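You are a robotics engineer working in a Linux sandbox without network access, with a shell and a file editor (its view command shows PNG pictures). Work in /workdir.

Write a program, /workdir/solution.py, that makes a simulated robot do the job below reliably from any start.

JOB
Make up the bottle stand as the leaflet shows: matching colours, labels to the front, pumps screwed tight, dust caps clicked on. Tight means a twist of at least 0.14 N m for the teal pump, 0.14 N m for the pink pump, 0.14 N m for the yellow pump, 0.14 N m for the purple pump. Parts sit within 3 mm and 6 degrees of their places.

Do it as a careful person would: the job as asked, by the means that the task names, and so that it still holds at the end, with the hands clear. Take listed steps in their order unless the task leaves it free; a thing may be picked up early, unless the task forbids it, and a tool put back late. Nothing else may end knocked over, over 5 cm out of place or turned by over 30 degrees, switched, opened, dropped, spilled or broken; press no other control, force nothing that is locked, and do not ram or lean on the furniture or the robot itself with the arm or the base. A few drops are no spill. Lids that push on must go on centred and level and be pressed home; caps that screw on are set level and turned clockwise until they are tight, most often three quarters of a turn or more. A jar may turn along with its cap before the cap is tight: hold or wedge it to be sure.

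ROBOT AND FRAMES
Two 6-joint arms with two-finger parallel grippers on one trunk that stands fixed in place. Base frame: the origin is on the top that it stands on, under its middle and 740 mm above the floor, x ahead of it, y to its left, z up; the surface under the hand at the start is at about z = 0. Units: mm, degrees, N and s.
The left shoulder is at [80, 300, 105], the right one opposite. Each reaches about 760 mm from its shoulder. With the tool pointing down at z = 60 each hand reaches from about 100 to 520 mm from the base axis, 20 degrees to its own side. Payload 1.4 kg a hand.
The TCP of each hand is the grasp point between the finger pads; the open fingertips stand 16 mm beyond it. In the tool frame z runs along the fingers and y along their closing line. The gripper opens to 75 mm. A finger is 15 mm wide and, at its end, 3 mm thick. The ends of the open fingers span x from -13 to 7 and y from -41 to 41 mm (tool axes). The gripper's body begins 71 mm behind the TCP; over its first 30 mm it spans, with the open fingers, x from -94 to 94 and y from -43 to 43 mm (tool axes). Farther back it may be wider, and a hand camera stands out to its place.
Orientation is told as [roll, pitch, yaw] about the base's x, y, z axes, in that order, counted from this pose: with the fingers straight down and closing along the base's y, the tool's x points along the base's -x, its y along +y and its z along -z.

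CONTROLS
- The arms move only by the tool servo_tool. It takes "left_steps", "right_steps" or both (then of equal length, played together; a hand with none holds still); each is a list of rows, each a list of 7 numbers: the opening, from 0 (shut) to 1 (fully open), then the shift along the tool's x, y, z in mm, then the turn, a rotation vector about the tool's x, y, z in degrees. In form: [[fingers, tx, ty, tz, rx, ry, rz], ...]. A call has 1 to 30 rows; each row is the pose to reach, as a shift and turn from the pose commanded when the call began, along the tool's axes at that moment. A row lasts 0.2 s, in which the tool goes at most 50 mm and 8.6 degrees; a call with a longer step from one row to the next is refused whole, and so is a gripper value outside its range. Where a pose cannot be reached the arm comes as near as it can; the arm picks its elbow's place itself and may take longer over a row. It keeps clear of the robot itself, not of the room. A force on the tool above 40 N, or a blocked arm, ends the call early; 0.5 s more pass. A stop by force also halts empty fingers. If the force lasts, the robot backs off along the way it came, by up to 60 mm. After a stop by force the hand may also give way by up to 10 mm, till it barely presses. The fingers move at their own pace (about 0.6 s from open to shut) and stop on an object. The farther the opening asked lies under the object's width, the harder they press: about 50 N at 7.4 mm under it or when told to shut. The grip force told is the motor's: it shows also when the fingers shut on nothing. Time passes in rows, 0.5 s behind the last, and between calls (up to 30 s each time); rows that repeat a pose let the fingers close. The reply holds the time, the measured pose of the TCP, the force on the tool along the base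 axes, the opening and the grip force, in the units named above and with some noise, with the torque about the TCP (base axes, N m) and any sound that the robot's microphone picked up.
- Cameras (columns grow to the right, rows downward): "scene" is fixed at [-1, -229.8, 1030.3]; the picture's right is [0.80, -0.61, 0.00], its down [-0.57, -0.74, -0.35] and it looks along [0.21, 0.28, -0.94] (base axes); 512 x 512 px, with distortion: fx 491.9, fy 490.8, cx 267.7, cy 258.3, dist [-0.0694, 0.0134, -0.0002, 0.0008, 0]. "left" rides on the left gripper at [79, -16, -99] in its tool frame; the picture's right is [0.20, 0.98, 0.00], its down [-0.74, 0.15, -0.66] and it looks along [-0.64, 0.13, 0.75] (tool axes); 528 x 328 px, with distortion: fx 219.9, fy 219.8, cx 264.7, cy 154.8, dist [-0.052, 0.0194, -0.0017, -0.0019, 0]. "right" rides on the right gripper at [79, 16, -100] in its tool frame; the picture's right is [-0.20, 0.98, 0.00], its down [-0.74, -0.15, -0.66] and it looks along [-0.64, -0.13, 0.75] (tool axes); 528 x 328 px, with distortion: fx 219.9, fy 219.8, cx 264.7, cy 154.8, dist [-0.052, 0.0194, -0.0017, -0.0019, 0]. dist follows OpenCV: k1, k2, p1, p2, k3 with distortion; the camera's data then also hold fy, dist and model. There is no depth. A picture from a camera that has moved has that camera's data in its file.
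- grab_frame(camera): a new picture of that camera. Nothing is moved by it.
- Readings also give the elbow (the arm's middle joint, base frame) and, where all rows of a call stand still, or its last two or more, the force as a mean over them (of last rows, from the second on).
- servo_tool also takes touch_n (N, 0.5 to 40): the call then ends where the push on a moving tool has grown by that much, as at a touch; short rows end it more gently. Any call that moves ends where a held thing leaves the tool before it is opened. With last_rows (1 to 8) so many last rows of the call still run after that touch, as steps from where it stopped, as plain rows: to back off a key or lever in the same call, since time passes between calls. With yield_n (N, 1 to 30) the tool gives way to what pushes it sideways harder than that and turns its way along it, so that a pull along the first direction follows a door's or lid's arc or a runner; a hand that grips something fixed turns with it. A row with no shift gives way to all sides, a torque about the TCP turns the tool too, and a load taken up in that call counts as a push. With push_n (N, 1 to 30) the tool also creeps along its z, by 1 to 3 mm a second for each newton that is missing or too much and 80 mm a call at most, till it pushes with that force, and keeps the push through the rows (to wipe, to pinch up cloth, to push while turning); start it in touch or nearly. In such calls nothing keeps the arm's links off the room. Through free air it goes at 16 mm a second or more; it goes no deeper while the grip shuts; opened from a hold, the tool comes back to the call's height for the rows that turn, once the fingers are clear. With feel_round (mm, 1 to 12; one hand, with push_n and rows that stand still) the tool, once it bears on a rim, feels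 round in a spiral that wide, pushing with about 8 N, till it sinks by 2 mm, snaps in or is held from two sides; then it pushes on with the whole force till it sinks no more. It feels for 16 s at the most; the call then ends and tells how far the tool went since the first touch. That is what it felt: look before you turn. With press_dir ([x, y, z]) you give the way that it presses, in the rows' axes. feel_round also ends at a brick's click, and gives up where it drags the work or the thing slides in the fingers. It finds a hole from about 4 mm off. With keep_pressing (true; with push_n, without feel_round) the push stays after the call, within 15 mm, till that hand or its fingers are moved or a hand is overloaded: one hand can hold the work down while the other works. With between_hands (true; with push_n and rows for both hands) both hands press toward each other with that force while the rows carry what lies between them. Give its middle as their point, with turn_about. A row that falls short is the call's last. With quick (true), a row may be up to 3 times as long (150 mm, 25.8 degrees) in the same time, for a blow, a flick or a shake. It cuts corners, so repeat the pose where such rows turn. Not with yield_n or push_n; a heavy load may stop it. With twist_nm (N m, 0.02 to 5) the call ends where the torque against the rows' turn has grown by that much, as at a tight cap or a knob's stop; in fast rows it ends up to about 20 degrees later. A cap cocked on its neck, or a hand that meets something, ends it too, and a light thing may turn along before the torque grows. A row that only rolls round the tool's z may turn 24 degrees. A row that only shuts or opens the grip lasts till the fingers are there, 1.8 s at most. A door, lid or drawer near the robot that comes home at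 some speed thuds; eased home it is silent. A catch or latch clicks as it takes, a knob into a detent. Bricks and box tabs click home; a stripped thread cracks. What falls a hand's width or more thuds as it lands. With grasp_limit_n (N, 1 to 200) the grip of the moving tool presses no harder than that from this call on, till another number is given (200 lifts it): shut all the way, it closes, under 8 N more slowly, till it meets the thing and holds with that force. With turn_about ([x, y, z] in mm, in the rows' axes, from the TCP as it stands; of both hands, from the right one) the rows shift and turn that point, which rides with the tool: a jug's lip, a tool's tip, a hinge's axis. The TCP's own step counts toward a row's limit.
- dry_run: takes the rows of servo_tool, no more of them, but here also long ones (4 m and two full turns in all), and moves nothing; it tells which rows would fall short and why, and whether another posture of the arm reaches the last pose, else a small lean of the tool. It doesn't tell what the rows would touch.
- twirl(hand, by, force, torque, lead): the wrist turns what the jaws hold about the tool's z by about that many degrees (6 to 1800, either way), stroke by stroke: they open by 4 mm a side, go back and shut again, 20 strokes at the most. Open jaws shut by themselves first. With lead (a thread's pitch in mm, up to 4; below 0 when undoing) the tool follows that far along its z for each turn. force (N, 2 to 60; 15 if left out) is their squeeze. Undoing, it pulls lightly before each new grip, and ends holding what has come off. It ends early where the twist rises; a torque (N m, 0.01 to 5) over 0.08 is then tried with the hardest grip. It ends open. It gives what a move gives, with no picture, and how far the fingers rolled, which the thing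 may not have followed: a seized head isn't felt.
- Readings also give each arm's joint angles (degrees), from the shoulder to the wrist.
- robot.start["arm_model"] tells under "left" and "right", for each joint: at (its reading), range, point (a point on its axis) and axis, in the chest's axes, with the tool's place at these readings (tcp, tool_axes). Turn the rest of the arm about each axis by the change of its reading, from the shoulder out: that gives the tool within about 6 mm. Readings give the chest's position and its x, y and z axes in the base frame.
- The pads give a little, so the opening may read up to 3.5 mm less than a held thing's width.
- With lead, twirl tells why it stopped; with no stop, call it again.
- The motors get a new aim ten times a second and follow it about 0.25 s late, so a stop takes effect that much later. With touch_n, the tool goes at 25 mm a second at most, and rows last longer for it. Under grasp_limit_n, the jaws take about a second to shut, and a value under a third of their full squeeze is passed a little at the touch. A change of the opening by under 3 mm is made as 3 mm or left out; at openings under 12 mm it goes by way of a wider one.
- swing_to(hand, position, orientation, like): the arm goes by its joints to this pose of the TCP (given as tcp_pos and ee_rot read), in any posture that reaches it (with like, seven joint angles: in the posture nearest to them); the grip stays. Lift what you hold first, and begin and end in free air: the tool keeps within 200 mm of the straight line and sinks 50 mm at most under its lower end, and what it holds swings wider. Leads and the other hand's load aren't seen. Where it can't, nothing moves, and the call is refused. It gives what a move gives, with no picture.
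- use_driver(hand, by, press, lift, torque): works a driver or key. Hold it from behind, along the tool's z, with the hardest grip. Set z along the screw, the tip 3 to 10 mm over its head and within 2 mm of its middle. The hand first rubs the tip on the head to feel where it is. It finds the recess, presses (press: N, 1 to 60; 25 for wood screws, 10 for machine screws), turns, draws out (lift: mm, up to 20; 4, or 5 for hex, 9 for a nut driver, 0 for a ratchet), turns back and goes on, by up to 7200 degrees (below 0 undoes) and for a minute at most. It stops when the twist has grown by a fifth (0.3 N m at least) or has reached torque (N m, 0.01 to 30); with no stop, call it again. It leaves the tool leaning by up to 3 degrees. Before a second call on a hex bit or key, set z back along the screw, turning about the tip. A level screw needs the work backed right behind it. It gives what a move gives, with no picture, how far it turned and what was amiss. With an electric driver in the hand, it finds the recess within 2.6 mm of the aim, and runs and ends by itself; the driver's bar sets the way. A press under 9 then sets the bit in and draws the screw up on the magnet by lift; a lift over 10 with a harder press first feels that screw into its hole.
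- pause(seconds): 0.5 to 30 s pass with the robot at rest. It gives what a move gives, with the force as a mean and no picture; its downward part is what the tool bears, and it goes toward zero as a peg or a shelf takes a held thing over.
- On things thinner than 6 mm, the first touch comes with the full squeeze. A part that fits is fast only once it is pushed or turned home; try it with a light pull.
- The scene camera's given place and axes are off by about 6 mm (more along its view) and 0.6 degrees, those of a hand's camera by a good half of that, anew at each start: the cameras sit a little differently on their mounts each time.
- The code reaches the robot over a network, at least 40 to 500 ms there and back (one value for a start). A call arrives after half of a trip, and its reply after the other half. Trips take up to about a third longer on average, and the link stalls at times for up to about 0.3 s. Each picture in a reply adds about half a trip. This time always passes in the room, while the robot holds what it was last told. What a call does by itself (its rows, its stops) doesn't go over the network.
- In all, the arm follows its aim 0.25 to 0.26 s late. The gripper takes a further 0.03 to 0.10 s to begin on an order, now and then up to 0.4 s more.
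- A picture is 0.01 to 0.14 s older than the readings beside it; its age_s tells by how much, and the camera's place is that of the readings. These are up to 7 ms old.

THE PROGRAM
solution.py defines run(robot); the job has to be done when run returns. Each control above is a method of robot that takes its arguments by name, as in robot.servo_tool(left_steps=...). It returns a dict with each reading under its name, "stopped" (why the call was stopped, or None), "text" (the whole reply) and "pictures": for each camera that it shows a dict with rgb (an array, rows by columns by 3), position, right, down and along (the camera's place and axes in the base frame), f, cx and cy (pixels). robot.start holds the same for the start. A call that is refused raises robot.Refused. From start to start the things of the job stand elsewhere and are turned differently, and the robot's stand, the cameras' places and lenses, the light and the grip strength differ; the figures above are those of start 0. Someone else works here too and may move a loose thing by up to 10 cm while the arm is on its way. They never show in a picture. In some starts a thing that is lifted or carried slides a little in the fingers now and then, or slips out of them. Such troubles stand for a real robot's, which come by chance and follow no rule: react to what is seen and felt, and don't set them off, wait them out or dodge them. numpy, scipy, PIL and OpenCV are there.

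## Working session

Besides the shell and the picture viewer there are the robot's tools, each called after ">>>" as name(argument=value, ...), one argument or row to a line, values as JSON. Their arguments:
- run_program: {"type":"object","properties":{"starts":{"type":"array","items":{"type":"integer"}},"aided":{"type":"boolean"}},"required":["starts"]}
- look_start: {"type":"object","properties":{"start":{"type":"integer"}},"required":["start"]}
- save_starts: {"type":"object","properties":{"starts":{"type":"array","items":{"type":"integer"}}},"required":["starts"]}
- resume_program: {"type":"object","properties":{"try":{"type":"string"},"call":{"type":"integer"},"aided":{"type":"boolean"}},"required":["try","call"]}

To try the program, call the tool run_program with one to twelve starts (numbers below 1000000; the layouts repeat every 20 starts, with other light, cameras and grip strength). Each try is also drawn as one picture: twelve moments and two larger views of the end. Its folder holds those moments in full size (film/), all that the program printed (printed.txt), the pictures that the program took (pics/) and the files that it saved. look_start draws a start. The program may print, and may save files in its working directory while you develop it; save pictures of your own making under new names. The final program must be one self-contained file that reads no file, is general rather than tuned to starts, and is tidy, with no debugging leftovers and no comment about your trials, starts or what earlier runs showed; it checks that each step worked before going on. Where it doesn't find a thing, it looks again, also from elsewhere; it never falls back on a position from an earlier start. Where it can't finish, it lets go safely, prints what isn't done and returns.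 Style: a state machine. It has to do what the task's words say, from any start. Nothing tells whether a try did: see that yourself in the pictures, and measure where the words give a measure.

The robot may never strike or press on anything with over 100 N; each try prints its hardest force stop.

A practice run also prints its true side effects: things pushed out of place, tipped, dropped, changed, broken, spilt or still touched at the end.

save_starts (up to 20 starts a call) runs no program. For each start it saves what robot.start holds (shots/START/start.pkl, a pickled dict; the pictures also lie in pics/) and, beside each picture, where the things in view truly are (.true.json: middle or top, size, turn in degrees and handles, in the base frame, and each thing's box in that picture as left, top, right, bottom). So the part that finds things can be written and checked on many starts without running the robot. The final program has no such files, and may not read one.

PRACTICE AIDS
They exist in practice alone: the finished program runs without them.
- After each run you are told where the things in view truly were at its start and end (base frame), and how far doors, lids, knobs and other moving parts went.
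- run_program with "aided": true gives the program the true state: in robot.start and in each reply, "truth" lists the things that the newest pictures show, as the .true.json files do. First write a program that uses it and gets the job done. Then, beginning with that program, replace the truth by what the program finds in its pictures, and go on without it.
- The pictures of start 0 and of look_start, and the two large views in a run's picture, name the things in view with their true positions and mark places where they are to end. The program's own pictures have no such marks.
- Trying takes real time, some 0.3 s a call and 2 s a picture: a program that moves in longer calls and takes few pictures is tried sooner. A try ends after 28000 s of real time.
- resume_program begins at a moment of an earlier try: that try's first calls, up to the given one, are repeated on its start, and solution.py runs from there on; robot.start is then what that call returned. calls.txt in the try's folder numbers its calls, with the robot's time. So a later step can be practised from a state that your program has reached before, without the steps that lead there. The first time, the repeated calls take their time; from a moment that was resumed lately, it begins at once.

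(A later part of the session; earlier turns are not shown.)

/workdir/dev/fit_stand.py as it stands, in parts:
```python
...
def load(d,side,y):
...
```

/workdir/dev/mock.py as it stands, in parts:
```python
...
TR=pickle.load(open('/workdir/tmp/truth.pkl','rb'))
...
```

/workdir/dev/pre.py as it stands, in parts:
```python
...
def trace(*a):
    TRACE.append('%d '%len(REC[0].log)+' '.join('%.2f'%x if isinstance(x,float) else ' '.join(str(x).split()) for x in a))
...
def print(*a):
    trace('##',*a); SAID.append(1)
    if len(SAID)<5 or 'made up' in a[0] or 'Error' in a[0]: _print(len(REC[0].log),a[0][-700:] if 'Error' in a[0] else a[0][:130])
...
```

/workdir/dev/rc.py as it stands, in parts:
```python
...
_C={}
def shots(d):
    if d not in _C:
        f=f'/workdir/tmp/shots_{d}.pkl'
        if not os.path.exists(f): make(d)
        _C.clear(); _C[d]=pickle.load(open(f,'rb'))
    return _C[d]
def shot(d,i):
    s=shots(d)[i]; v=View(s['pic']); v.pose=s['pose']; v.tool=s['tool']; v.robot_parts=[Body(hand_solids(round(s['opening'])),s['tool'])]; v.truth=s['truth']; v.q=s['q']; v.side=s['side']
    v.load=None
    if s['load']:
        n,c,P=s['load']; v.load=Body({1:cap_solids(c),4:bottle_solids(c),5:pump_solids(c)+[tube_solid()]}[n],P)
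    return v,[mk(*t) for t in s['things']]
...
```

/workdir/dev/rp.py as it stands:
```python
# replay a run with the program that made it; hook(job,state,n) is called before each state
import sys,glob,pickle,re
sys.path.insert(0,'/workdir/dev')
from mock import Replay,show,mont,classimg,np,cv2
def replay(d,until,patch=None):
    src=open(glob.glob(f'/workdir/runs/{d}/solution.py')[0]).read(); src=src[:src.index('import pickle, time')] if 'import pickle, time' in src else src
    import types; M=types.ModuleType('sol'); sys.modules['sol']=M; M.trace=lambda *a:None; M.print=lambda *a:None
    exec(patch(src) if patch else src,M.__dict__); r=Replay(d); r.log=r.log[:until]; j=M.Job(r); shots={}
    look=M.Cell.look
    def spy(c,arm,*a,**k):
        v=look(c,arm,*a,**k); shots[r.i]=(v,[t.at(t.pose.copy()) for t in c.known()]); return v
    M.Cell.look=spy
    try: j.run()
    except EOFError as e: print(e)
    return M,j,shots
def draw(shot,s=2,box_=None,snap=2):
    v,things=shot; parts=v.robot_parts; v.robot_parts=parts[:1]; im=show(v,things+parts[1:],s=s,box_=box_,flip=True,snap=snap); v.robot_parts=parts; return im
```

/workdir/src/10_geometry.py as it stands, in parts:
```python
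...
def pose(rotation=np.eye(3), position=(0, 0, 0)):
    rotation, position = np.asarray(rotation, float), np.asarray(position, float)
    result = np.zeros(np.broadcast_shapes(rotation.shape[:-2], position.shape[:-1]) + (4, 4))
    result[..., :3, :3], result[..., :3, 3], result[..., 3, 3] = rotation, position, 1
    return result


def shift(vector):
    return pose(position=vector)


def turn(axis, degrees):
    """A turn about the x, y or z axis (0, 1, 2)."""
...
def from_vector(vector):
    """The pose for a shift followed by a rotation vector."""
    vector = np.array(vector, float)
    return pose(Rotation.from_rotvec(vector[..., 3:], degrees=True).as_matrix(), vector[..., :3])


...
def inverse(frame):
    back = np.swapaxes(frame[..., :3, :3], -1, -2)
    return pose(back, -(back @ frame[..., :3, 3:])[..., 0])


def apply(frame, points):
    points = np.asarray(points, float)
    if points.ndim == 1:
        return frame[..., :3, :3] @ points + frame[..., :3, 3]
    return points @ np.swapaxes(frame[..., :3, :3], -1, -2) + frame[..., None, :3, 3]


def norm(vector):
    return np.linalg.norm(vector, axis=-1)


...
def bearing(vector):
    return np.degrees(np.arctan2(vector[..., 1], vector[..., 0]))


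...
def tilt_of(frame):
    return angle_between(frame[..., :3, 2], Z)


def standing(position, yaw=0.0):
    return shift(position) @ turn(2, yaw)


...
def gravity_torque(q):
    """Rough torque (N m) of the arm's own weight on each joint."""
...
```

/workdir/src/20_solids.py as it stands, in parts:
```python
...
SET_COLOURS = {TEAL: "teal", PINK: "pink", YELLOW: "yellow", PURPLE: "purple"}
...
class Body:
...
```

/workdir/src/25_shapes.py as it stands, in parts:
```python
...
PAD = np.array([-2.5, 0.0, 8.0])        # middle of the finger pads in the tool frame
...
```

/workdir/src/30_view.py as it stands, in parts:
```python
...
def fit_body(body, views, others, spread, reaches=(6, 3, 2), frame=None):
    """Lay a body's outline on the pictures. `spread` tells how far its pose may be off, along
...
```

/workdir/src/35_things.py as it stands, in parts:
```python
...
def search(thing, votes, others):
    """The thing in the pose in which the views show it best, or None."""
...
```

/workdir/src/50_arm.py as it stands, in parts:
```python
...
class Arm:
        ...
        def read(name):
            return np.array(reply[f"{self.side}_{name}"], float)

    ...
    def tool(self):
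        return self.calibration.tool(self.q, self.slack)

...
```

```bash
cd /workdir/dev && cat > t25.py <<'EOF'
from rc import *
import re
out=[]
for d in sys.argv[1:]:
    S=shots(d); tr=open(f'../runs/{d}/trace.txt').read().split('\n'); hold=None; fresh=False; g=0
    for l in tr:
        w=l.split()
        if len(w)>1 and w[1]=='confirm': fresh=True
        if len(w)>1 and w[1]=='load':
            i=int(w[0]); s=S[i]; n,c,P=s['load']
            if fresh:
                ch=np.array(re.search(r'\[(.*)\]',l).group(1).split(),float); hold=inverse(shift(PAD)@from_vector(ch)@shift(-PAD))@inverse(s['tool'])@P; k=0; g+=1
            fresh=False; k+=1
            if k>4: continue
            name={1:'dust cap',4:'refill bottle',5:'pump'}[n]; name=name if n==1 else SET_COLOURS[c]+' '+name
            W=shift([320.2,[t for t in TR[int(d.split('start')[1])%20] if t['name']=='bottle stand'][0]['centre'][1],0])@inverse(s['things'][0][2])
            T=[t for t in s['truth'] if t['name']==name]; cz={1:16.7,4:43,5:-7.3}[n]
            if T: t=min(T,key=lambda t:norm(t['centre']-apply(W@P,cz*Z))); out.append(dict(d=d,i=i,g=g,k=k,s=s,hold=hold,true=apply(inverse(W),t['centre']),tilt=t['tilt'],cz=cz))
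pickle.dump(out,open('../tmp/held.pkl','wb'))
EOF
python t25.py 021_start{40,41,46,48,50,54}; cat > t26.py <<'EOF'
from rc import *
import rc
H=pickle.load(open('../tmp/held.pkl','rb'))
def view(h): rc._C.clear(); rc._C['x']={0:h['s']}; return shot('x',0)
def centred(h):
    hold=h['hold']; return shift(-apply(hold,apply(inverse(hold),PAD)[2]*Z)[1]*Y)@hold
def fitter(spread,reaches=(6,3,2)):
    def f(h):
        v,th=h['v']; P=v.tool@centred(h); fr=pose((v.tool@turn(1,0))[:3,:3],apply(v.tool,PAD)); fr=standing(fr[:3,3],bearing(v.tool[:3,1])-90)
        fit=fit_body(Body(v.load.solids,P),[v],th,spread,reaches,fr); h['sup']=fit.support; return inverse(v.tool)@fit.pose
    return f
M={'kin':lambda h:h['hold'],'cen':centred,'z':fitter((0,0,1,0,0,0)),'yz':fitter((0,.5,1,0,0,0)),'xy':fitter((1,.5,0,0,0,0)),'xyz':fitter((.15,.3,.15,.1,.1,.3))}
if __name__=='__main__':
  for n in (4,5,1):
    hs=[h for h in H if h['s']['load'][0]==n and h['k']>1]; E={m:[] for m in M}
    for h in hs:
        h['v']=view(h); T=h['s']['tool']
        for m,f in M.items():
            e=apply(turn(2,90-bearing(T[:3,1])),h['true']-apply(T@f(h),h['cz']*Z)); E[m].append([*(e*[1,-1 if h['s']['side']=='left' else 1,1]),h.get('sup',0)])
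        del h['v']
    for m in M: e=np.array(E[m]); print(n,m,'mean',e[:,:3].mean(0),'sd',e[:,:3].std(0),'max',abs(e[:,:3]).max(0).round(1),'sup',np.percentile(e[:,3],[0,10,50]))
EOF
python t26.py
```

```text
4 kin mean [0.53 0.49 1.84] sd [3.04 1.05 2.87] max [13.9  3.6 12.3] sup [0. 0. 0.]
4 cen mean [0.53 0.34 1.84] sd [3.04 0.71 2.87] max [13.9  2.2 12.3] sup [0. 0. 0.]
4 z mean [0.53 0.34 1.45] sd [3.04 0.71 2.85] max [13.9  2.2 12.3] sup [0.11 0.39 0.72]
4 yz mean [0.53 0.37 1.47] sd [3.04 0.77 2.88] max [13.9  2.4 12.4] sup [0.14 0.43 0.73]
4 xy mean [0.21 0.43 1.84] sd [3.19 0.77 2.87] max [14.5  2.7 12.3] sup [0.15 0.39 0.67]
4 xyz mean [0.43 0.38 1.76] sd [3.07 0.74 2.84] max [13.9  2.4 12.3] sup [0.15 0.37 0.66]
5 kin mean [-0.65  0.69 -0.08] sd [0.84 0.72 0.65] max [2.7 2.6 1.6] sup [0. 0. 0.]
5 cen mean [-0.65  0.73 -0.08] sd [0.84 0.55 0.65] max [2.7 2.  1.6] sup [0. 0. 0.]
5 z mean [-0.65  0.73 -0.37] sd [0.84 0.55 0.67] max [2.7 2.  1.7] sup [0.45 0.51 0.71]
5 yz mean [-0.65  0.75 -0.37] sd [0.84 0.58 0.7 ] max [2.7 2.1 2. ] sup [0.44 0.59 0.73]
5 xy mean [-1.05  0.81 -0.08] sd [0.99 0.6  0.65] max [3.3 2.4 1.6] sup [0.49 0.6  0.75]
5 xyz mean [-0.7   0.75 -0.14] sd [0.81 0.57 0.62] max [2.6 2.  1.6] sup [0.26 0.57 0.73]
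1 kin mean [-0.39  0.61  1.23] sd [2.1  1.4  1.83] max [6.9 3.6 4.4] sup [0. 0. 0.]
1 cen mean [-0.39  0.47  1.23] sd [2.1  1.33 1.83] max [6.9 2.4 4.5] sup [0. 0. 0.]
1 z mean [-0.39  0.47  0.61] sd [2.1  1.33 1.54] max [6.9 2.4 5.1] sup [0.3  0.43 0.66]
1 yz mean [-0.39  0.55  0.49] sd [2.1  1.47 1.44] max [6.9 2.7 5.1] sup [0.36 0.46 0.68]
1 xy mean [-1.03  0.75  1.23] sd [1.99 1.26 1.83] max [7.  2.7 4.5] sup [0.25 0.42 0.68]
1 xyz mean [-0.43  0.49  1.19] sd [2.09 1.42 1.83] max [6.9 2.6 4.4] sup [0.19 0.39 0.54]
```

```bash
cd /workdir/dev && python - <<'EOF'
from t26 import *
import itertools
for (d,g),hs in itertools.groupby(H,key=lambda h:(h['d'],h['g'])):
    hs=list(hs); E=np.array([apply(turn(2,90-bearing(h['s']['tool'][:3,1])),h['true']-apply(h['s']['tool']@centred(h),h['cz']*Z)) for h in hs])
    if abs(E).max()>3.3: T=hs[0]['s']['tool']; print(d[-2:],hs[0]['i'],hs[0]['s']['load'][0],hs[0]['s']['side'][0],'lean%.0f'%(-np.degrees(np.arcsin(T[2,0]))),' '.join('(%s|%d %.0f)'%(' '.join('%.0f'%x for x in e),h['tilt'],tilt_of(h['s']['tool']@h['hold'])) for e,h in zip(E,hs)))
EOF
```

```text
40 707 1 r lean34 (-2 1 -0|0 0) (-4 1 4|1 1) (-4 2 3|11 11) (-5 1 3|12 12)
40 757 1 r lean22 (-2 -0 0|0 0) (-3 1 3|1 1) (-3 1 3|1 1) (-3 1 3|1 1)
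40 854 1 r lean-10 (-0 1 0|0 0) (0 -1 3|1 1) (-0 -2 3|1 1) (-0 -2 4|1 1)
46 804 1 r lean-20 (-0 0 -0|0 0) (2 0 3|1 1) (3 1 4|7 6) (3 0 4|6 5)
46 1056 1 r lean-20 (-1 -1 -0|0 0) (1 -1 3|4 3) (1 -2 4|0 0) (0 -1 3|1 1)
48 861 4 l lean47 (0 -2 11|4 6) (-0 -1 11|3 2) (0 -1 12|3 2)
48 1176 4 l lean-30 (9 0 12|1 1) (12 -0 9|16 16) (13 0 9|16 16) (14 1 8|18 18)
50 803 1 r lean-20 (-1 0 -0|0 0) (-1 -1 4|2 2) (-1 -2 4|1 2) (-1 -2 4|3 3)
50 858 1 r lean40 (-6 1 1|0 0) (-7 1 4|3 3) (-7 2 3|4 4) (-7 1 3|4 4)
```

```bash
cd /workdir/dev && cat > t27.py <<'EOF'
from rc import *
from rp import replay
d=sys.argv[1]; M,j,sh=replay(d,int(sys.argv[2])); c=j.cell.arms[1].calibration
pickle.dump([a.calibration.__dict__ for a in j.cell.arms],open(f'../tmp/cal_{d}.pkl','wb'))
print(d,len(c.sightings),c.values)
for i in map(int,sys.argv[3:]):
    q=shots(d)[i]['q']; S=c.values+np.linalg.cholesky(c.covariance).T; print(i,q.round(),norm((c.tool(q,0.,S)[:,:3,3]-c.tool(q)[:3,3]).T))
Q=np.array([s[0] for s in c.sightings]); print(Q.min(0).round(),Q.max(0).round())
EOF
export OMP_NUM_THREADS=1; python t27.py 021_start40 700 707 710 854 > ../tmp/o1 & python t27.py 021_start50 800 803 858; wait; cat ../tmp/o1
```

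```text
end of log
021_start50 49 [  0.64   0.18  -1.47   3.4    2.39  -2.83   0.     0.05   0.25   0.22   1.55   0.    -0.08  32.16 -10.47  -0.27  -0.16  -0.25   1.14   0.44   0.04  -0.52   0.19   0.09   0.03]
803 [ -0.  -8. 133.  71.   6. -19.] [0.54 0.33 0.39]
858 [-24. -15. 135.  61.  38.  97.] [0.38 0.46 0.33]
[ -60.  -40.   37.   51.  -24. -105.] [ 72.  42. 132.  87.  37. 109.]
end of log
021_start40 47 [-0.39  0.12 -1.05  2.18  0.93 -3.38  0.    0.05  0.25  0.27  1.21  0.   -0.11 15.43 38.29  2.    0.01 -0.1  -0.7   0.41  0.12 -0.61  0.21  0.13  0.01]
707 [-43. -18. 135.  48.  31.  71.] [0.36 0.48 0.38]
710 [62. 36. 50. 58. -1.  2.] [0.2  0.18 0.21]
854 [-51. -17. 136.  68.   4. -26.] [0.41 0.56 0.43]
[-60. -40.  36.  54. -25. -89.] [ 72.  38. 120.  87.  31. 108.]
```

```bash
cd /workdir/dev && python - <<'EOF'
from t26 import *
import itertools
for (d,g),hs in itertools.groupby(H,key=lambda h:(h['d'],h['g'])):
    hs=list(hs)
    if hs[0]['s']['load'][0]==5 or len(hs)<2 or hs[0]['i']>850 and d[-2:]=='48': continue
    e=[(h['true']-apply(h['s']['tool']@centred(h),h['cz']*Z))[2] for h in hs[:2]]
    if abs(e[1]-e[0])<1.6 and hs[0]['s']['q'][2]<120: continue
    z=[]
    for h in hs[:2]: h['v']=view(h); z.append((inverse(centred(h))@M['z'](h))[2,3])
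    print(d[-2:],hs[0]['i'],hs[0]['s']['load'][0],hs[0]['s']['q'][1:].round().astype(int),'dz %.1f fit %.1f %.1f'%(e[1]-e[0],*z),gravity_torque(hs[0]['s']['q'])[1:5].round(1))
EOF
```

```text
40 150 4 [ -9 120  72  -5 -67] dz 1.8 fit -0.0 -0.3 [ 3.7  5.1 -0.1  0. ]
40 177 4 [-20 128  71  -2 -30] dz 3.4 fit 2.1 1.9 [ 2.2  5.2 -0.   0. ]
40 707 1 [-18 135  48  31  71] dz 3.6 fit 1.8 0.8 [ 2.7  5.3  0.3 -0.2]
40 757 1 [-16 131  69  20 111] dz 2.5 fit 0.4 1.1 [ 2.6  5.  -0.1 -0.1]
40 854 1 [-17 136  68   4 -26] dz 2.8 fit 2.6 2.7 [ 2.3  4.8 -0.2 -0. ]
41 152 4 [-28 133  75   1 -69] dz 3.0 fit 0.6 0.6 [ 1.2  5.2 -0.  -0. ]
41 177 4 [-25 131  69  -4 -52] dz 2.5 fit 1.1 1.1 [1.7 5.3 0.1 0. ]
41 678 1 [-18 134  56  29  70] dz 2.4 fit 1.1 1.4 [ 2.6  5.2  0.2 -0.2]
46 157 4 [ -3 114  65   0  -7] dz 2.2 fit 1.1 1.0 [ 4.8  5.2  0.1 -0. ]
46 189 4 [-25 131  71   0  14] dz 3.1 fit 1.4 1.5 [1.6 5.2 0.1 0. ]
46 216 4 [-12 122  44   4  10] dz -0.5 fit 0.5 0.5 [ 3.9  5.7  0.5 -0. ]
46 711 1 [ -4 123  42   9  19] dz 0.4 fit 0.6 0.6 [ 4.8  5.4  0.4 -0.1]
46 804 1 [ -5 131  76   2  -9] dz 3.6 fit 3.3 1.0 [ 3.6  4.3 -0.5 -0. ]
46 961 1 [ -5 131  75   5 -16] dz 3.0 fit 2.1 -1.4 [ 3.6  4.3 -0.5 -0. ]
46 1056 1 [ -8 133  76   4 -15] dz 2.7 fit 2.6 1.8 [ 3.1  4.3 -0.5 -0. ]
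48 152 4 [-18 126  59 -10 -44] dz 1.4 fit 0.8 0.9 [2.7 5.4 0.3 0.1]
48 194 4 [-24 130  57 -17 -50] dz 2.0 fit 1.5 -0.3 [2.  5.5 0.4 0.1]
48 225 4 [24 82 71  0 71] dz -2.4 fit -0.7 -0.6 [8.8 5.2 0.1 0. ]
48 244 4 [16 93 69  1 40] dz 2.6 fit 0.8 0.8 [7.5 5.2 0.  0. ]
48 637 1 [-17 132  50   6  24] dz 2.1 fit 0.8 1.0 [ 2.9  5.4  0.3 -0. ]
48 686 1 [ -2 119  53   0  -1] dz 1.8 fit 1.1 1.4 [4.9 5.2 0.2 0. ]
50 152 4 [ -7 119  68   1 -19] dz -2.1 fit 1.1 -2.9 [ 4.1  5.1 -0.  -0. ]
50 182 4 [-22 132  78  -5  38] dz 0.2 fit 2.4 2.4 [ 1.7  4.9 -0.2  0.1]
50 199 4 [-16 125  64   2  14] dz 1.5 fit 1.0 0.8 [ 2.9  5.3  0.1 -0. ]
50 705 1 [-11 131  29  -2   3] dz 0.8 fit 0.8 0.8 [3.9 5.6 0.6 0. ]
50 757 1 [ -2 121  36  -5  -4] dz 0.5 fit 0.7 0.3 [5.2 5.5 0.5 0. ]
50 803 1 [ -8 133  71   6 -19] dz 4.3 fit 3.0 3.1 [ 3.3  4.5 -0.4 -0.1]
50 858 1 [-15 135  61  38  97] dz 2.5 fit 0.4 0.2 [ 2.7  5.   0.  -0.3]
54 150 4 [-28 132  71  -3 -78] dz 1.9 fit 0.7 0.5 [ 1.2  5.3  0.1 -0. ]
54 176 4 [-23 130  69  -2 -75] dz 3.0 fit 0.9 0.9 [ 1.9  5.2  0.1 -0. ]
54 588 1 [ -9 132  25  29  39] dz -3.2 fit 1.4 -1.1 [ 4.1  5.5  0.6 -0.2]
54 711 1 [ -3 122  64   1 -14] dz 2.8 fit -0.2 -0.4 [ 4.4  4.9 -0.1 -0. ]
```

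```bash
cd /workdir; ls; wc -l src/*.py; cat src/70_job.py
```

```text
dev
pics
runs
shots
solution.py
src
start0
tmp
  170 src/10_geometry.py
  113 src/20_solids.py
   80 src/25_shapes.py
  217 src/30_view.py
  264 src/35_things.py
   69 src/40_calibration.py
  141 src/50_arm.py
  136 src/55_clearance.py
  253 src/60_cell.py
  170 src/65_planning.py
  475 src/70_job.py
    2 src/90_main.py
 2090 total
# ---------------------------------------------------------------------------
# The job, as a state machine
# ---------------------------------------------------------------------------

class State(enum.Enum):
    """Each state is handled by the method of Job that its value names."""
    SURVEY = "survey"
    CHOOSE = "choose"
    LOCATE = "locate"
    REACH = "reach"
    PICK = "pick"
    CARRY = "carry"
    LOWER = "lower"
    RELEASE = "release"
    SCREW = "screw"
    PRESS = "press"
    CHECK = "check"
    REVIEW = "review"
    RECOVER = "recover"
    LET_GO = "let_go"
    FINISH = "finish"
    END = None


@dataclass
class Fitting:
    """Heights of a part over the origin of what bears it, those over its set-on height
    at which it may catch on the way down, and what follows once it is set on."""
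    set_on: float
    home: float
    catches: tuple
    then: State

    @property
    def depth(self):
        return self.set_on - self.home


FITTINGS = {BOTTLE: Fitting(11.0, 11.0, (23,), State.CHECK),
            PUMP: Fitting(78.0, 70.5, (70, 8), State.SCREW),
            CAP: Fitting(20.3, 19.2, (27, 5), State.PRESS)}
AIM_OFFSETS = np.vstack([0 * Z, 0 * Z, 1.6 * ring(4), 3.0 * ring(4)])
HEIGHT_TOLERANCE = 3.7
SCREW_SQUEEZE, SCREW_OPENING, SCREW_GRIP_HEIGHT = 30.0, 39.0, 14.0
THREAD_PITCH, MOST_TURNS, TIGHT_TWIST = 2.5, 5, 0.25
PRESS_OPENING, PRESS_FORCES = 12.0, (8, 14, 18, 22, 26, 30, 33)
MOST_RELAYS, SETBACKS_PER_STEP, SETBACKS_IN_ALL = 8, 8, 45


@dataclass(eq=False)
class Step:
    """One part that has to go on what bears it."""
    part: Thing
    bearer: Thing
    offset: float = 0.0         # along the bearer's y axis
    needs: "Step" = None
    turned: float = 0.0         # degrees by which the part has been screwed on
    fastened: bool = False      # the twist got firm, or the click was heard
    done: bool = False
    setbacks: int = 0
    relays: int = 0
    trouble: str = "what it goes on is not ready"

    @property
    def fitting(self):
        return FITTINGS[self.part.kind]

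    @property
    def home(self):
        return self.bearer.pose @ shift([0, self.offset, self.fitting.home])

    @property
    def ready(self):
        return not self.done and self.setbacks < SETBACKS_PER_STEP and (self.needs is None or self.needs.done)

    def seats(self, part, highest):
        """Whether the part, as given, sits the right way round on its place, at most so high over home."""
        off = to_vector(inverse(self.home) @ part.pose)
        return (norm(off[:2]) < 6 and -HEIGHT_TOLERANCE < off[2] < highest + HEIGHT_TOLERANCE
                and tilt_of(part.pose) < 12 and (part.kind.round or part.label_known and abs(off[5]) < 20))


class Job:
    def __init__(self, robot):
        self.robot, self.cell = robot, Cell(robot)
        self.steps = [Step(bottle, self.cell.stand, (1.5 - bottle.colour) * POCKET_PITCH)
                      for bottle in self.cell.bottles]
        for parts in (self.cell.pumps, self.cell.caps):
            self.steps += [Step(part, below.part, needs=below) for part, below in zip(parts, self.steps[-4:])]
        self.step = self.plan = self.origin = self.stance = self.spot = None
        self.arm = self.cell.arms[0]
        self.setbacks = self.reviews = 0

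    def run(self):
        state = State.SURVEY
        while state is not State.END:
            try:
                state = getattr(self, state.value)()
            except (Setback, self.robot.Refused) as trouble:
                print(f"{state.value}: {trouble}")
                self.setbacks += 1
                if self.step:
                    self.step.setbacks, self.step.trouble = self.step.setbacks + 1, str(trouble)
                state = State.RECOVER if self.setbacks < SETBACKS_IN_ALL + 5 else State.FINISH

    # Finding the work

    def survey(self):
        self.cell.survey()
        return State.CHOOSE

    def choose(self):
        """Bottles, then pumps, then caps; of these, the one that has given the least trouble."""
        if self.setbacks >= SETBACKS_IN_ALL:
            return State.FINISH
        ready = [step for step in self.steps if step.ready]
        self.step = min((step for step in ready if step.part.kind is ready[0].part.kind),
                        key=lambda step: step.setbacks // 2, default=None)
        return State.LOCATE if self.step else State.REVIEW

    def locate(self):
        """Find whatever is lost, and which way a bottle's label faces."""
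        cell, step, part = self.cell, self.step, self.step.part
        for thing in cell.things:
            if thing.lost and (thing is part or not thing.searched_in_vain):
                cell.find_again(thing)
                thing.searched_in_vain = thing.lost
        if part.lost:
            raise Setback(f"the {part.name} is nowhere to be seen")
        for _ in range(3):
            if not part.label_known:
                likeliest = np.argsort(-part.clues)[:2]
                self.confirm(cell.look_from(part, *(bearing(-part.pose[:3, 0]) + 90 * likeliest)))
        if step.seats(part, step.fitting.depth):
            return step.fitting.then
        if step.relays > MOST_RELAYS:
            raise Setback(f"the {part.name} gets no nearer to its place")
        step.turned, step.fastened = 0.0, False
        return State.REACH

    def confirm(self, view):
        """Place the part anew by one view, or count it as lost."""
        part = self.step.part
        score, found = refit(part, [view], self.cell.known(part))
        trace("confirm", part.name, score, to_vector(inverse(part.pose) @ found.pose), found.clues)
        if score < FAIR:
            part.lost = True
            raise Setback(f"the {part.name} is not where it was")
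        part.take_place_of(found)

    # Moving a part

    def reach(self):
        """Bring the open hand over the part, and see that nothing has been moved meanwhile."""
        cell, part, fitting = self.cell, self.step.part, self.step.fitting
        plan = self.plan = Mover(cell, part).plan(raised(self.step.home, fitting.depth), fitting.catches[0])
        arm = self.arm = plan.arm
        planned = part.pose @ plan.grasp
        hover = shift(approach(part.kind, planned)) @ planned
        stations = [arm.calibration.joints(hover)]
        high = arm.calibration.joints(raised(hover, 85))
        arm.grip = part.kind.width + 2 * FINGER_GAP
        if hover[2, 3] < 100 and joint_margin(high) > 0 and cell.room(arm, arm.grip).free(high):
            stations.insert(0, high)
        for station in stations:
            cell.travel(arm, station)
            view = cell.look(arm)
            gone = cell.note_changes(view)
            if gone:
                raise Setback(f"the {gone[0].name} is not where it was")
        self.confirm(view)
        moved = to_vector(inverse(planned) @ part.pose @ plan.grasp)
        if norm(moved[:3]) > 7 or norm(moved[3:]) > 8:
            raise Setback(f"the {part.name} does not stand as planned for")
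        return State.PICK

    def pick(self):
        arm, part = self.arm, self.step.part
        tool = part.pose @ self.plan.grasp
        arm.slide(tool, 6)
        if arm.settle(tool, PAD, 1.2, 3) > 4:
            raise Setback(f"the fingers do not get round the {part.name}")
        arm.set_grip(0, grasp_limit_n=part.kind.squeeze)
        arm.load, arm.hold, self.origin = part, inverse(arm.tool) @ part.pose, part.pose
        self.feel_load()
        arm.slide(arm.eased(shift(withdrawal(part)) @ tool))
        self.feel_load()
        self.cell.look(arm)
        return State.CARRY

    def feel_load(self):
        if not self.arm.holding:
            raise Setback(f"the {self.arm.load.name} is not between the fingers")

    def catches(self):
        if self.plan.final:
            return self.step.fitting.catches
        return (TUBE_LENGTH,) if self.arm.load.kind is PUMP and tilt_of(self.plan.goal) < 55 else ()

    def leading_point(self, height):
        """The point of the held part, in the tool frame, that has to find its way at this height."""
        return apply(self.arm.hold, -TUBE_LENGTH * Z * (height > TUBE_LENGTH - 15))

    def hand_for(self, height, offset=0 * Z):
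        """The tool pose that puts the held part so high over its goal."""
        tool = shift(offset) @ raised(self.plan.goal, height) @ inverse(self.arm.hold)
        return self.arm.eased(tool, self.leading_point(height))

    def height(self):
        return (self.arm.tool @ self.arm.hold)[2, 3] - self.plan.goal[2, 3]

    def carry(self):
        """Take the part over its goal, turned to suit the way in which it sits in the fingers."""
        arm, kind = self.arm, self.arm.load.kind
        hover = max(self.catches(), default=0) + HOVER
        goals = self.plan.goal @ spins_of(kind)
        tools = goals @ inverse(arm.hold)
        costs = strain(self.cell.room(arm, kind.width + 2 * FINGER_GAP), tools,
                       [approach(kind, tools) / 2, hover * Z / 2])
        trace("carry", costs[0], costs.min())
        if costs[0] > costs.min() + 3:
            self.plan.goal = goals[costs.argmin()]
        if self.plan.final and not np.isfinite(costs.min()):
            raise Setback(f"the {arm.load.name} sits too far askew in the fingers")
        self.cell.travel(arm, arm.calibration.joints(self.hand_for(hover)))
        self.feel_load()
        return State.LOWER

    def aim(self):
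        """See the held part and what it goes on in one picture, and shift the goal to suit."""
        self.feel_load()
        view, step, bearer = self.cell.look(self.arm), self.step, self.step.bearer
        if self.plan.final and bearer is not self.cell.stand:
            fit = fit_body(bearer, [view], self.cell.known(bearer), (0.5, 0.5, 0.3, 0, 0, 0.5), (5, 3, 2))
            trace("aim", to_vector(inverse(bearer.pose) @ fit.pose), fit.matched, fit.expected)
            if fit.support > 0.4:
                moved = fit.pose[:3, 3] - bearer.pose[:3, 3]
                self.plan.goal[:3, 3] = apply(step.home, step.fitting.depth * Z) + moved

    def lower(self):
        """Let the part down, past each height at which it may catch, till it is borne."""
        arm = self.arm
        arm.sounds = ""
        self.aim()
        for catch in self.catches():
            arm.slide(self.hand_for(catch + 8), 6)
            self.pass_catch(catch)
        arm.slide(self.hand_for(-4), 4)
        trace("down", self.height(), arm.force)
        if self.height() > 5:
            raise Setback(f"the {arm.load.name} does not go all the way down")
        return State.RELEASE

    def pass_catch(self, catch):
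        arm, below, passed = self.arm, max(catch - 10, -4), max(catch - 4, 3)
        for offset in AIM_OFFSETS:
            self.aim()
            error = arm.settle(self.hand_for(catch + 4, offset), self.leading_point(catch), 0.6)
            arm.slide(self.hand_for(below, offset), 3)
            trace("catch", catch, error, self.height(), arm.force)
            if self.height() > passed:
                arm.wobble(self.hand_for(below, offset))
                trace("wobbled", self.height(), arm.force)
            if self.height() <= passed:
                return
            arm.slide(self.hand_for(catch + 6, offset), 4)
        raise Setback(f"the {arm.load.name} catches on the {self.step.bearer.name}")

    def release(self):
        arm, part = self.arm, self.arm.load
        self.feel_load()
        tool = self.hand_for(0)
        arm.slide(tool)
        arm.set_grip(part.kind.width + 2 * FINGER_GAP)
        part.pose, arm.load = self.plan.goal, None
        arm.slide(arm.eased(shift(approach(part.kind, tool)) @ tool))
        if self.plan.final:
            self.step.fastened = part.kind is CAP and arm.heard_click()
            return self.step.fitting.then
        self.step.relays += 1
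        return State.CHOOSE

    # Fastening

    def take_stance(self, height, point, opening, leans, longest):
        """Bring a hand over the part that was set on; tells how high over home the part sits."""
        cell, step = self.cell, self.step
        self.stance = plan_stance(cell, step.part, apply(step.home, height * Z), point, opening, leans, longest)
        arm = self.arm = self.stance.arm
        joints, arm.grip = arm.calibration.joints(self.stand_off()), FULL_OPENING
        cell.travel(arm, joints)
        seat = self.inspect(step.fitting.depth)
        self.spot, arm.grip = apply(step.home, [*seat[:2], height]), opening
        cell.travel(arm, joints)
        arm.set_grip(opening, grasp_limit_n=200)
        trace("stance", arm.side, self.stance.lean, len(self.stance.yaws))
        return seat[2]

    def stand_off(self):
        step = self.step
        return self.stance.hover(apply(step.home, (step.fitting.depth + step.part.kind.height + 22) * Z))

    def screw(self):
        """Turn the pump clockwise, stroke by stroke, till two strokes running meet a firm twist."""
        step = self.step
        proud = self.take_stance(SCREW_GRIP_HEIGHT, PAD, SCREW_OPENING, (0, 8, 15, 22), 196)
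        arm, yaws = self.arm, self.stance.yaws
        to_start = yaws[len(yaws) // 2::-1]
        arm.slide(self.screwing_hand(to_start[0]), 6)
        arm.settle(self.screwing_hand(to_start[0]), PAD, 1.0, 3)
        if step.fastened and proud > HEIGHT_TOLERANCE:
            self.unscrew(to_start)
        arm.follow(self.screwing_hand(to_start))
        firm_strokes = 0
        while firm_strokes < 2:
            if step.turned > 360 * MOST_TURNS:
                step.turned -= 360
                raise Setback(f"the {step.part.name} turns without getting tight")
            firm_strokes = firm_strokes + 1 if self.stroke(yaws) else 0
        trace("turned", step.turned, arm.trim)
        step.fastened, step.part.pose = True, step.home
        arm.follow(self.screwing_hand(to_start[::-1]))
        arm.slide(self.stand_off())
        return State.CHECK

    def unscrew(self, yaws):
        """Turn back a pump that got firm before it was home, so that its thread can start anew."""
        while self.step.turned > -90:
            self.stroke(yaws)
        self.step.turned, self.step.fastened = 0.0, False

    def thread_left(self):
        depth = self.step.fitting.depth
        return np.clip(depth - self.step.turned * THREAD_PITCH / 360, 0, depth)

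    def screwing_hand(self, yaws, push=0.0):
        return self.stance.hand(self.spot + (self.thread_left() - push) * Z, yaws)

    def stroke(self, yaws):
        """Grip, turn through the headings, let go and turn back; tells whether the twist got firm."""
        arm, rows, firm = self.arm, 0, False
        arm.set_grip(0, grasp_limit_n=SCREW_SQUEEZE)
        if abs(arm.opening - PUMP.width) > 4.5:
            raise Setback(f"the fingers miss the collar of the {self.step.part.name}")
        trace("stroke", self.step.turned, arm.opening, arm.torque[2], arm.force)
        while rows < len(yaws) - 1 and not firm:
            headings = yaws[rows + 1:rows + (10 if rows and self.thread_left() > 0.5 else 4)]
            self.step.turned += yaws[rows] - headings[-1]
            arm.follow(self.screwing_hand(headings, 2.5 * (yaws[1] < yaws[0])))
            rows, firm = rows + len(headings), arm.torque[2] >= TIGHT_TWIST
            trace("twist", arm.torque[2], arm.opening, arm.force)
        arm.set_grip(SCREW_OPENING)
        arm.follow(self.screwing_hand(yaws[rows::-1]))
        return firm

    def press(self):
        """Press the cap with the fingertips, harder and harder, till it is heard to click."""
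        step = self.step
        self.take_stance(CAP_HEIGHT + step.fitting.depth, NAIL, PRESS_OPENING, (10, 16, 22, 28), 0)
        arm, touch = self.arm, self.stance.hand(self.spot)
        arm.slide(raised(touch, 6))
        arm.settle(raised(touch, 6), NAIL)
        joints, arm.sounds = arm.calibration.joints(touch) + arm.trim, ""
        for force in PRESS_FORCES:
            if not step.fastened:
                arm.drive(np.linspace(arm.command, joints + arm.give(joints, -force * Z, NAIL), 4)[1:])
                trace("press", force, arm.force, apply(arm.tool, NAIL) - self.spot, arm.sounds)
                step.fastened = arm.heard_click()
        arm.drive(np.linspace(arm.command, joints, 4)[1:])
        arm.slide(self.stand_off())
        arm.set_grip(FULL_OPENING)
        if not step.fastened:
            raise Setback(f"the cap does not click onto the {step.bearer.name}")
        return State.CHECK

    # Checking

    def seat_of(self, step, views, highest):
        """The part's shift from home, if the views show it to sit at most so high over it."""
        part = step.part
        guess = Thing(part.solids, levelled(step.home, part.pose[2, 3]), part.kind, part.colour)
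        score, found = refit(guess, views, self.cell.known(part), (0.5, 0.5, 6, 0.3, 0.3, 1))
        trace("seat", part.name, score, to_vector(inverse(step.home) @ found.pose), found.clues)
        if score > FAIR and step.seats(found, highest):
            return apply(inverse(step.home), found.pose[:3, 3])
        return None

    def inspect(self, highest):
        """See how the part sits; a doubt is settled by more looks from the front."""
        part = self.step.part
        for side in (None, 165, 205):
            view = self.cell.look_from(part, side) if side else self.cell.look(self.arm)
            seat = self.seat_of(self.step, [view], highest)
            if seat is not None:
                return seat
        part.lost = True
        raise Setback(f"the {part.name} does not sit as it should")

    def check(self):
        self.inspect(0.0)
        self.step.part.pose, self.step.done = self.step.home, True
        return State.CHOOSE

    def review(self):
        """Look the whole stand over, and take up again any step that no longer holds."""
        self.reviews += 1
        if self.reviews > 2:
            return State.FINISH
        done = [step for step in self.steps if step.done]
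        views = [self.cell.look_from(step.part, 180) for step in done if step.needs is None]
        for step in done:
            if self.seat_of(step, views, 0.0) is None:
                step.done, step.trouble = False, "it does not sit as it did"
        return State.FINISH if all(step.done for step in done) else State.CHOOSE

    # Setbacks and the end

    def recover(self):
        """Get the hand clear; a part that it still holds is tried again, or else put back."""
        arm, step = self.arm, self.step
        if not self.cell.surveyed:
            return State.SURVEY if self.setbacks < 3 else State.FINISH
        if arm.load:
            arm.set_grip(0)
            if not arm.holding:
                arm.lose_load()
        if not arm.load:
            arm.set_grip(min(max(arm.opening + 12, arm.grip), FULL_OPENING))
        self.rise(arm)
        if not arm.load:
            return State.CHOOSE
        if step.setbacks > SETBACKS_PER_STEP or self.setbacks >= SETBACKS_IN_ALL:
            return State.LET_GO
        if step.setbacks % 2 == 0:
            self.plan.goal, self.plan.final = self.origin, False
        self.cell.look(arm)
        return State.CARRY

    def rise(self, arm):
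        """Lift the hand straight up till it is clear, as far as the arm allows."""
        tools = np.array([arm.eased(tool) for tool in raised(arm.tool, np.arange(0, 101, 10))])
        joints = arm.calibration.joints(tools)
        gaps = self.cell.room(arm, arm.opening, load=arm.load, hold=arm.hold).clearance(joints)
        merit = np.minimum(gaps, 12) + np.minimum(tools[:, 2, 3], 150) / 100 - 100 * (joint_margin(joints) < 0)
        arm.slide(tools[merit.argmax()])

    def let_go(self):
        """Lay a part that will go neither on nor back on the nearest free patch of the table."""
        arm = self.arm
        room = self.cell.room(arm, FULL_OPENING, load=arm.load, hold=arm.hold)
        spheres = placed(arm.tool, room.spheres)
        ways = np.mgrid[-160:161:40, -200:201:40, 0:1].reshape(3, -1).T
        joints = arm.calibration.joints(shift(ways + (3 - (spheres[:, 2] - spheres[:, 3]).min()) * Z) @ arm.tool)
        joints = joints[(joint_margin(joints) > 0) & (room.clearance(joints) > 2) & (room.elbow_room(joints) > 0)]
        if len(joints) and self.step.setbacks <= SETBACKS_PER_STEP + 2 and self.setbacks <= SETBACKS_IN_ALL + 2:
            self.cell.travel(arm, joints[room.length(joints, arm.q).argmin()])
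        arm.set_grip(FULL_OPENING)
        arm.lose_load()
        self.rise(arm)
        return State.CHOOSE

    def finish(self):
        for arm in (self.arm, self.cell.other(self.arm)):
            try:
                self.cell.park(arm)
            except (Setback, self.robot.Refused) as trouble:
                print(f"finish: {trouble}")
        for step in self.steps:
            if not step.done:
                print(f"Not done: {step.part.name} on the {step.bearer.name} ({step.trouble}).")
        if all(step.done for step in self.steps):
            print("The bottle stand is made up.")
        return State.END
```

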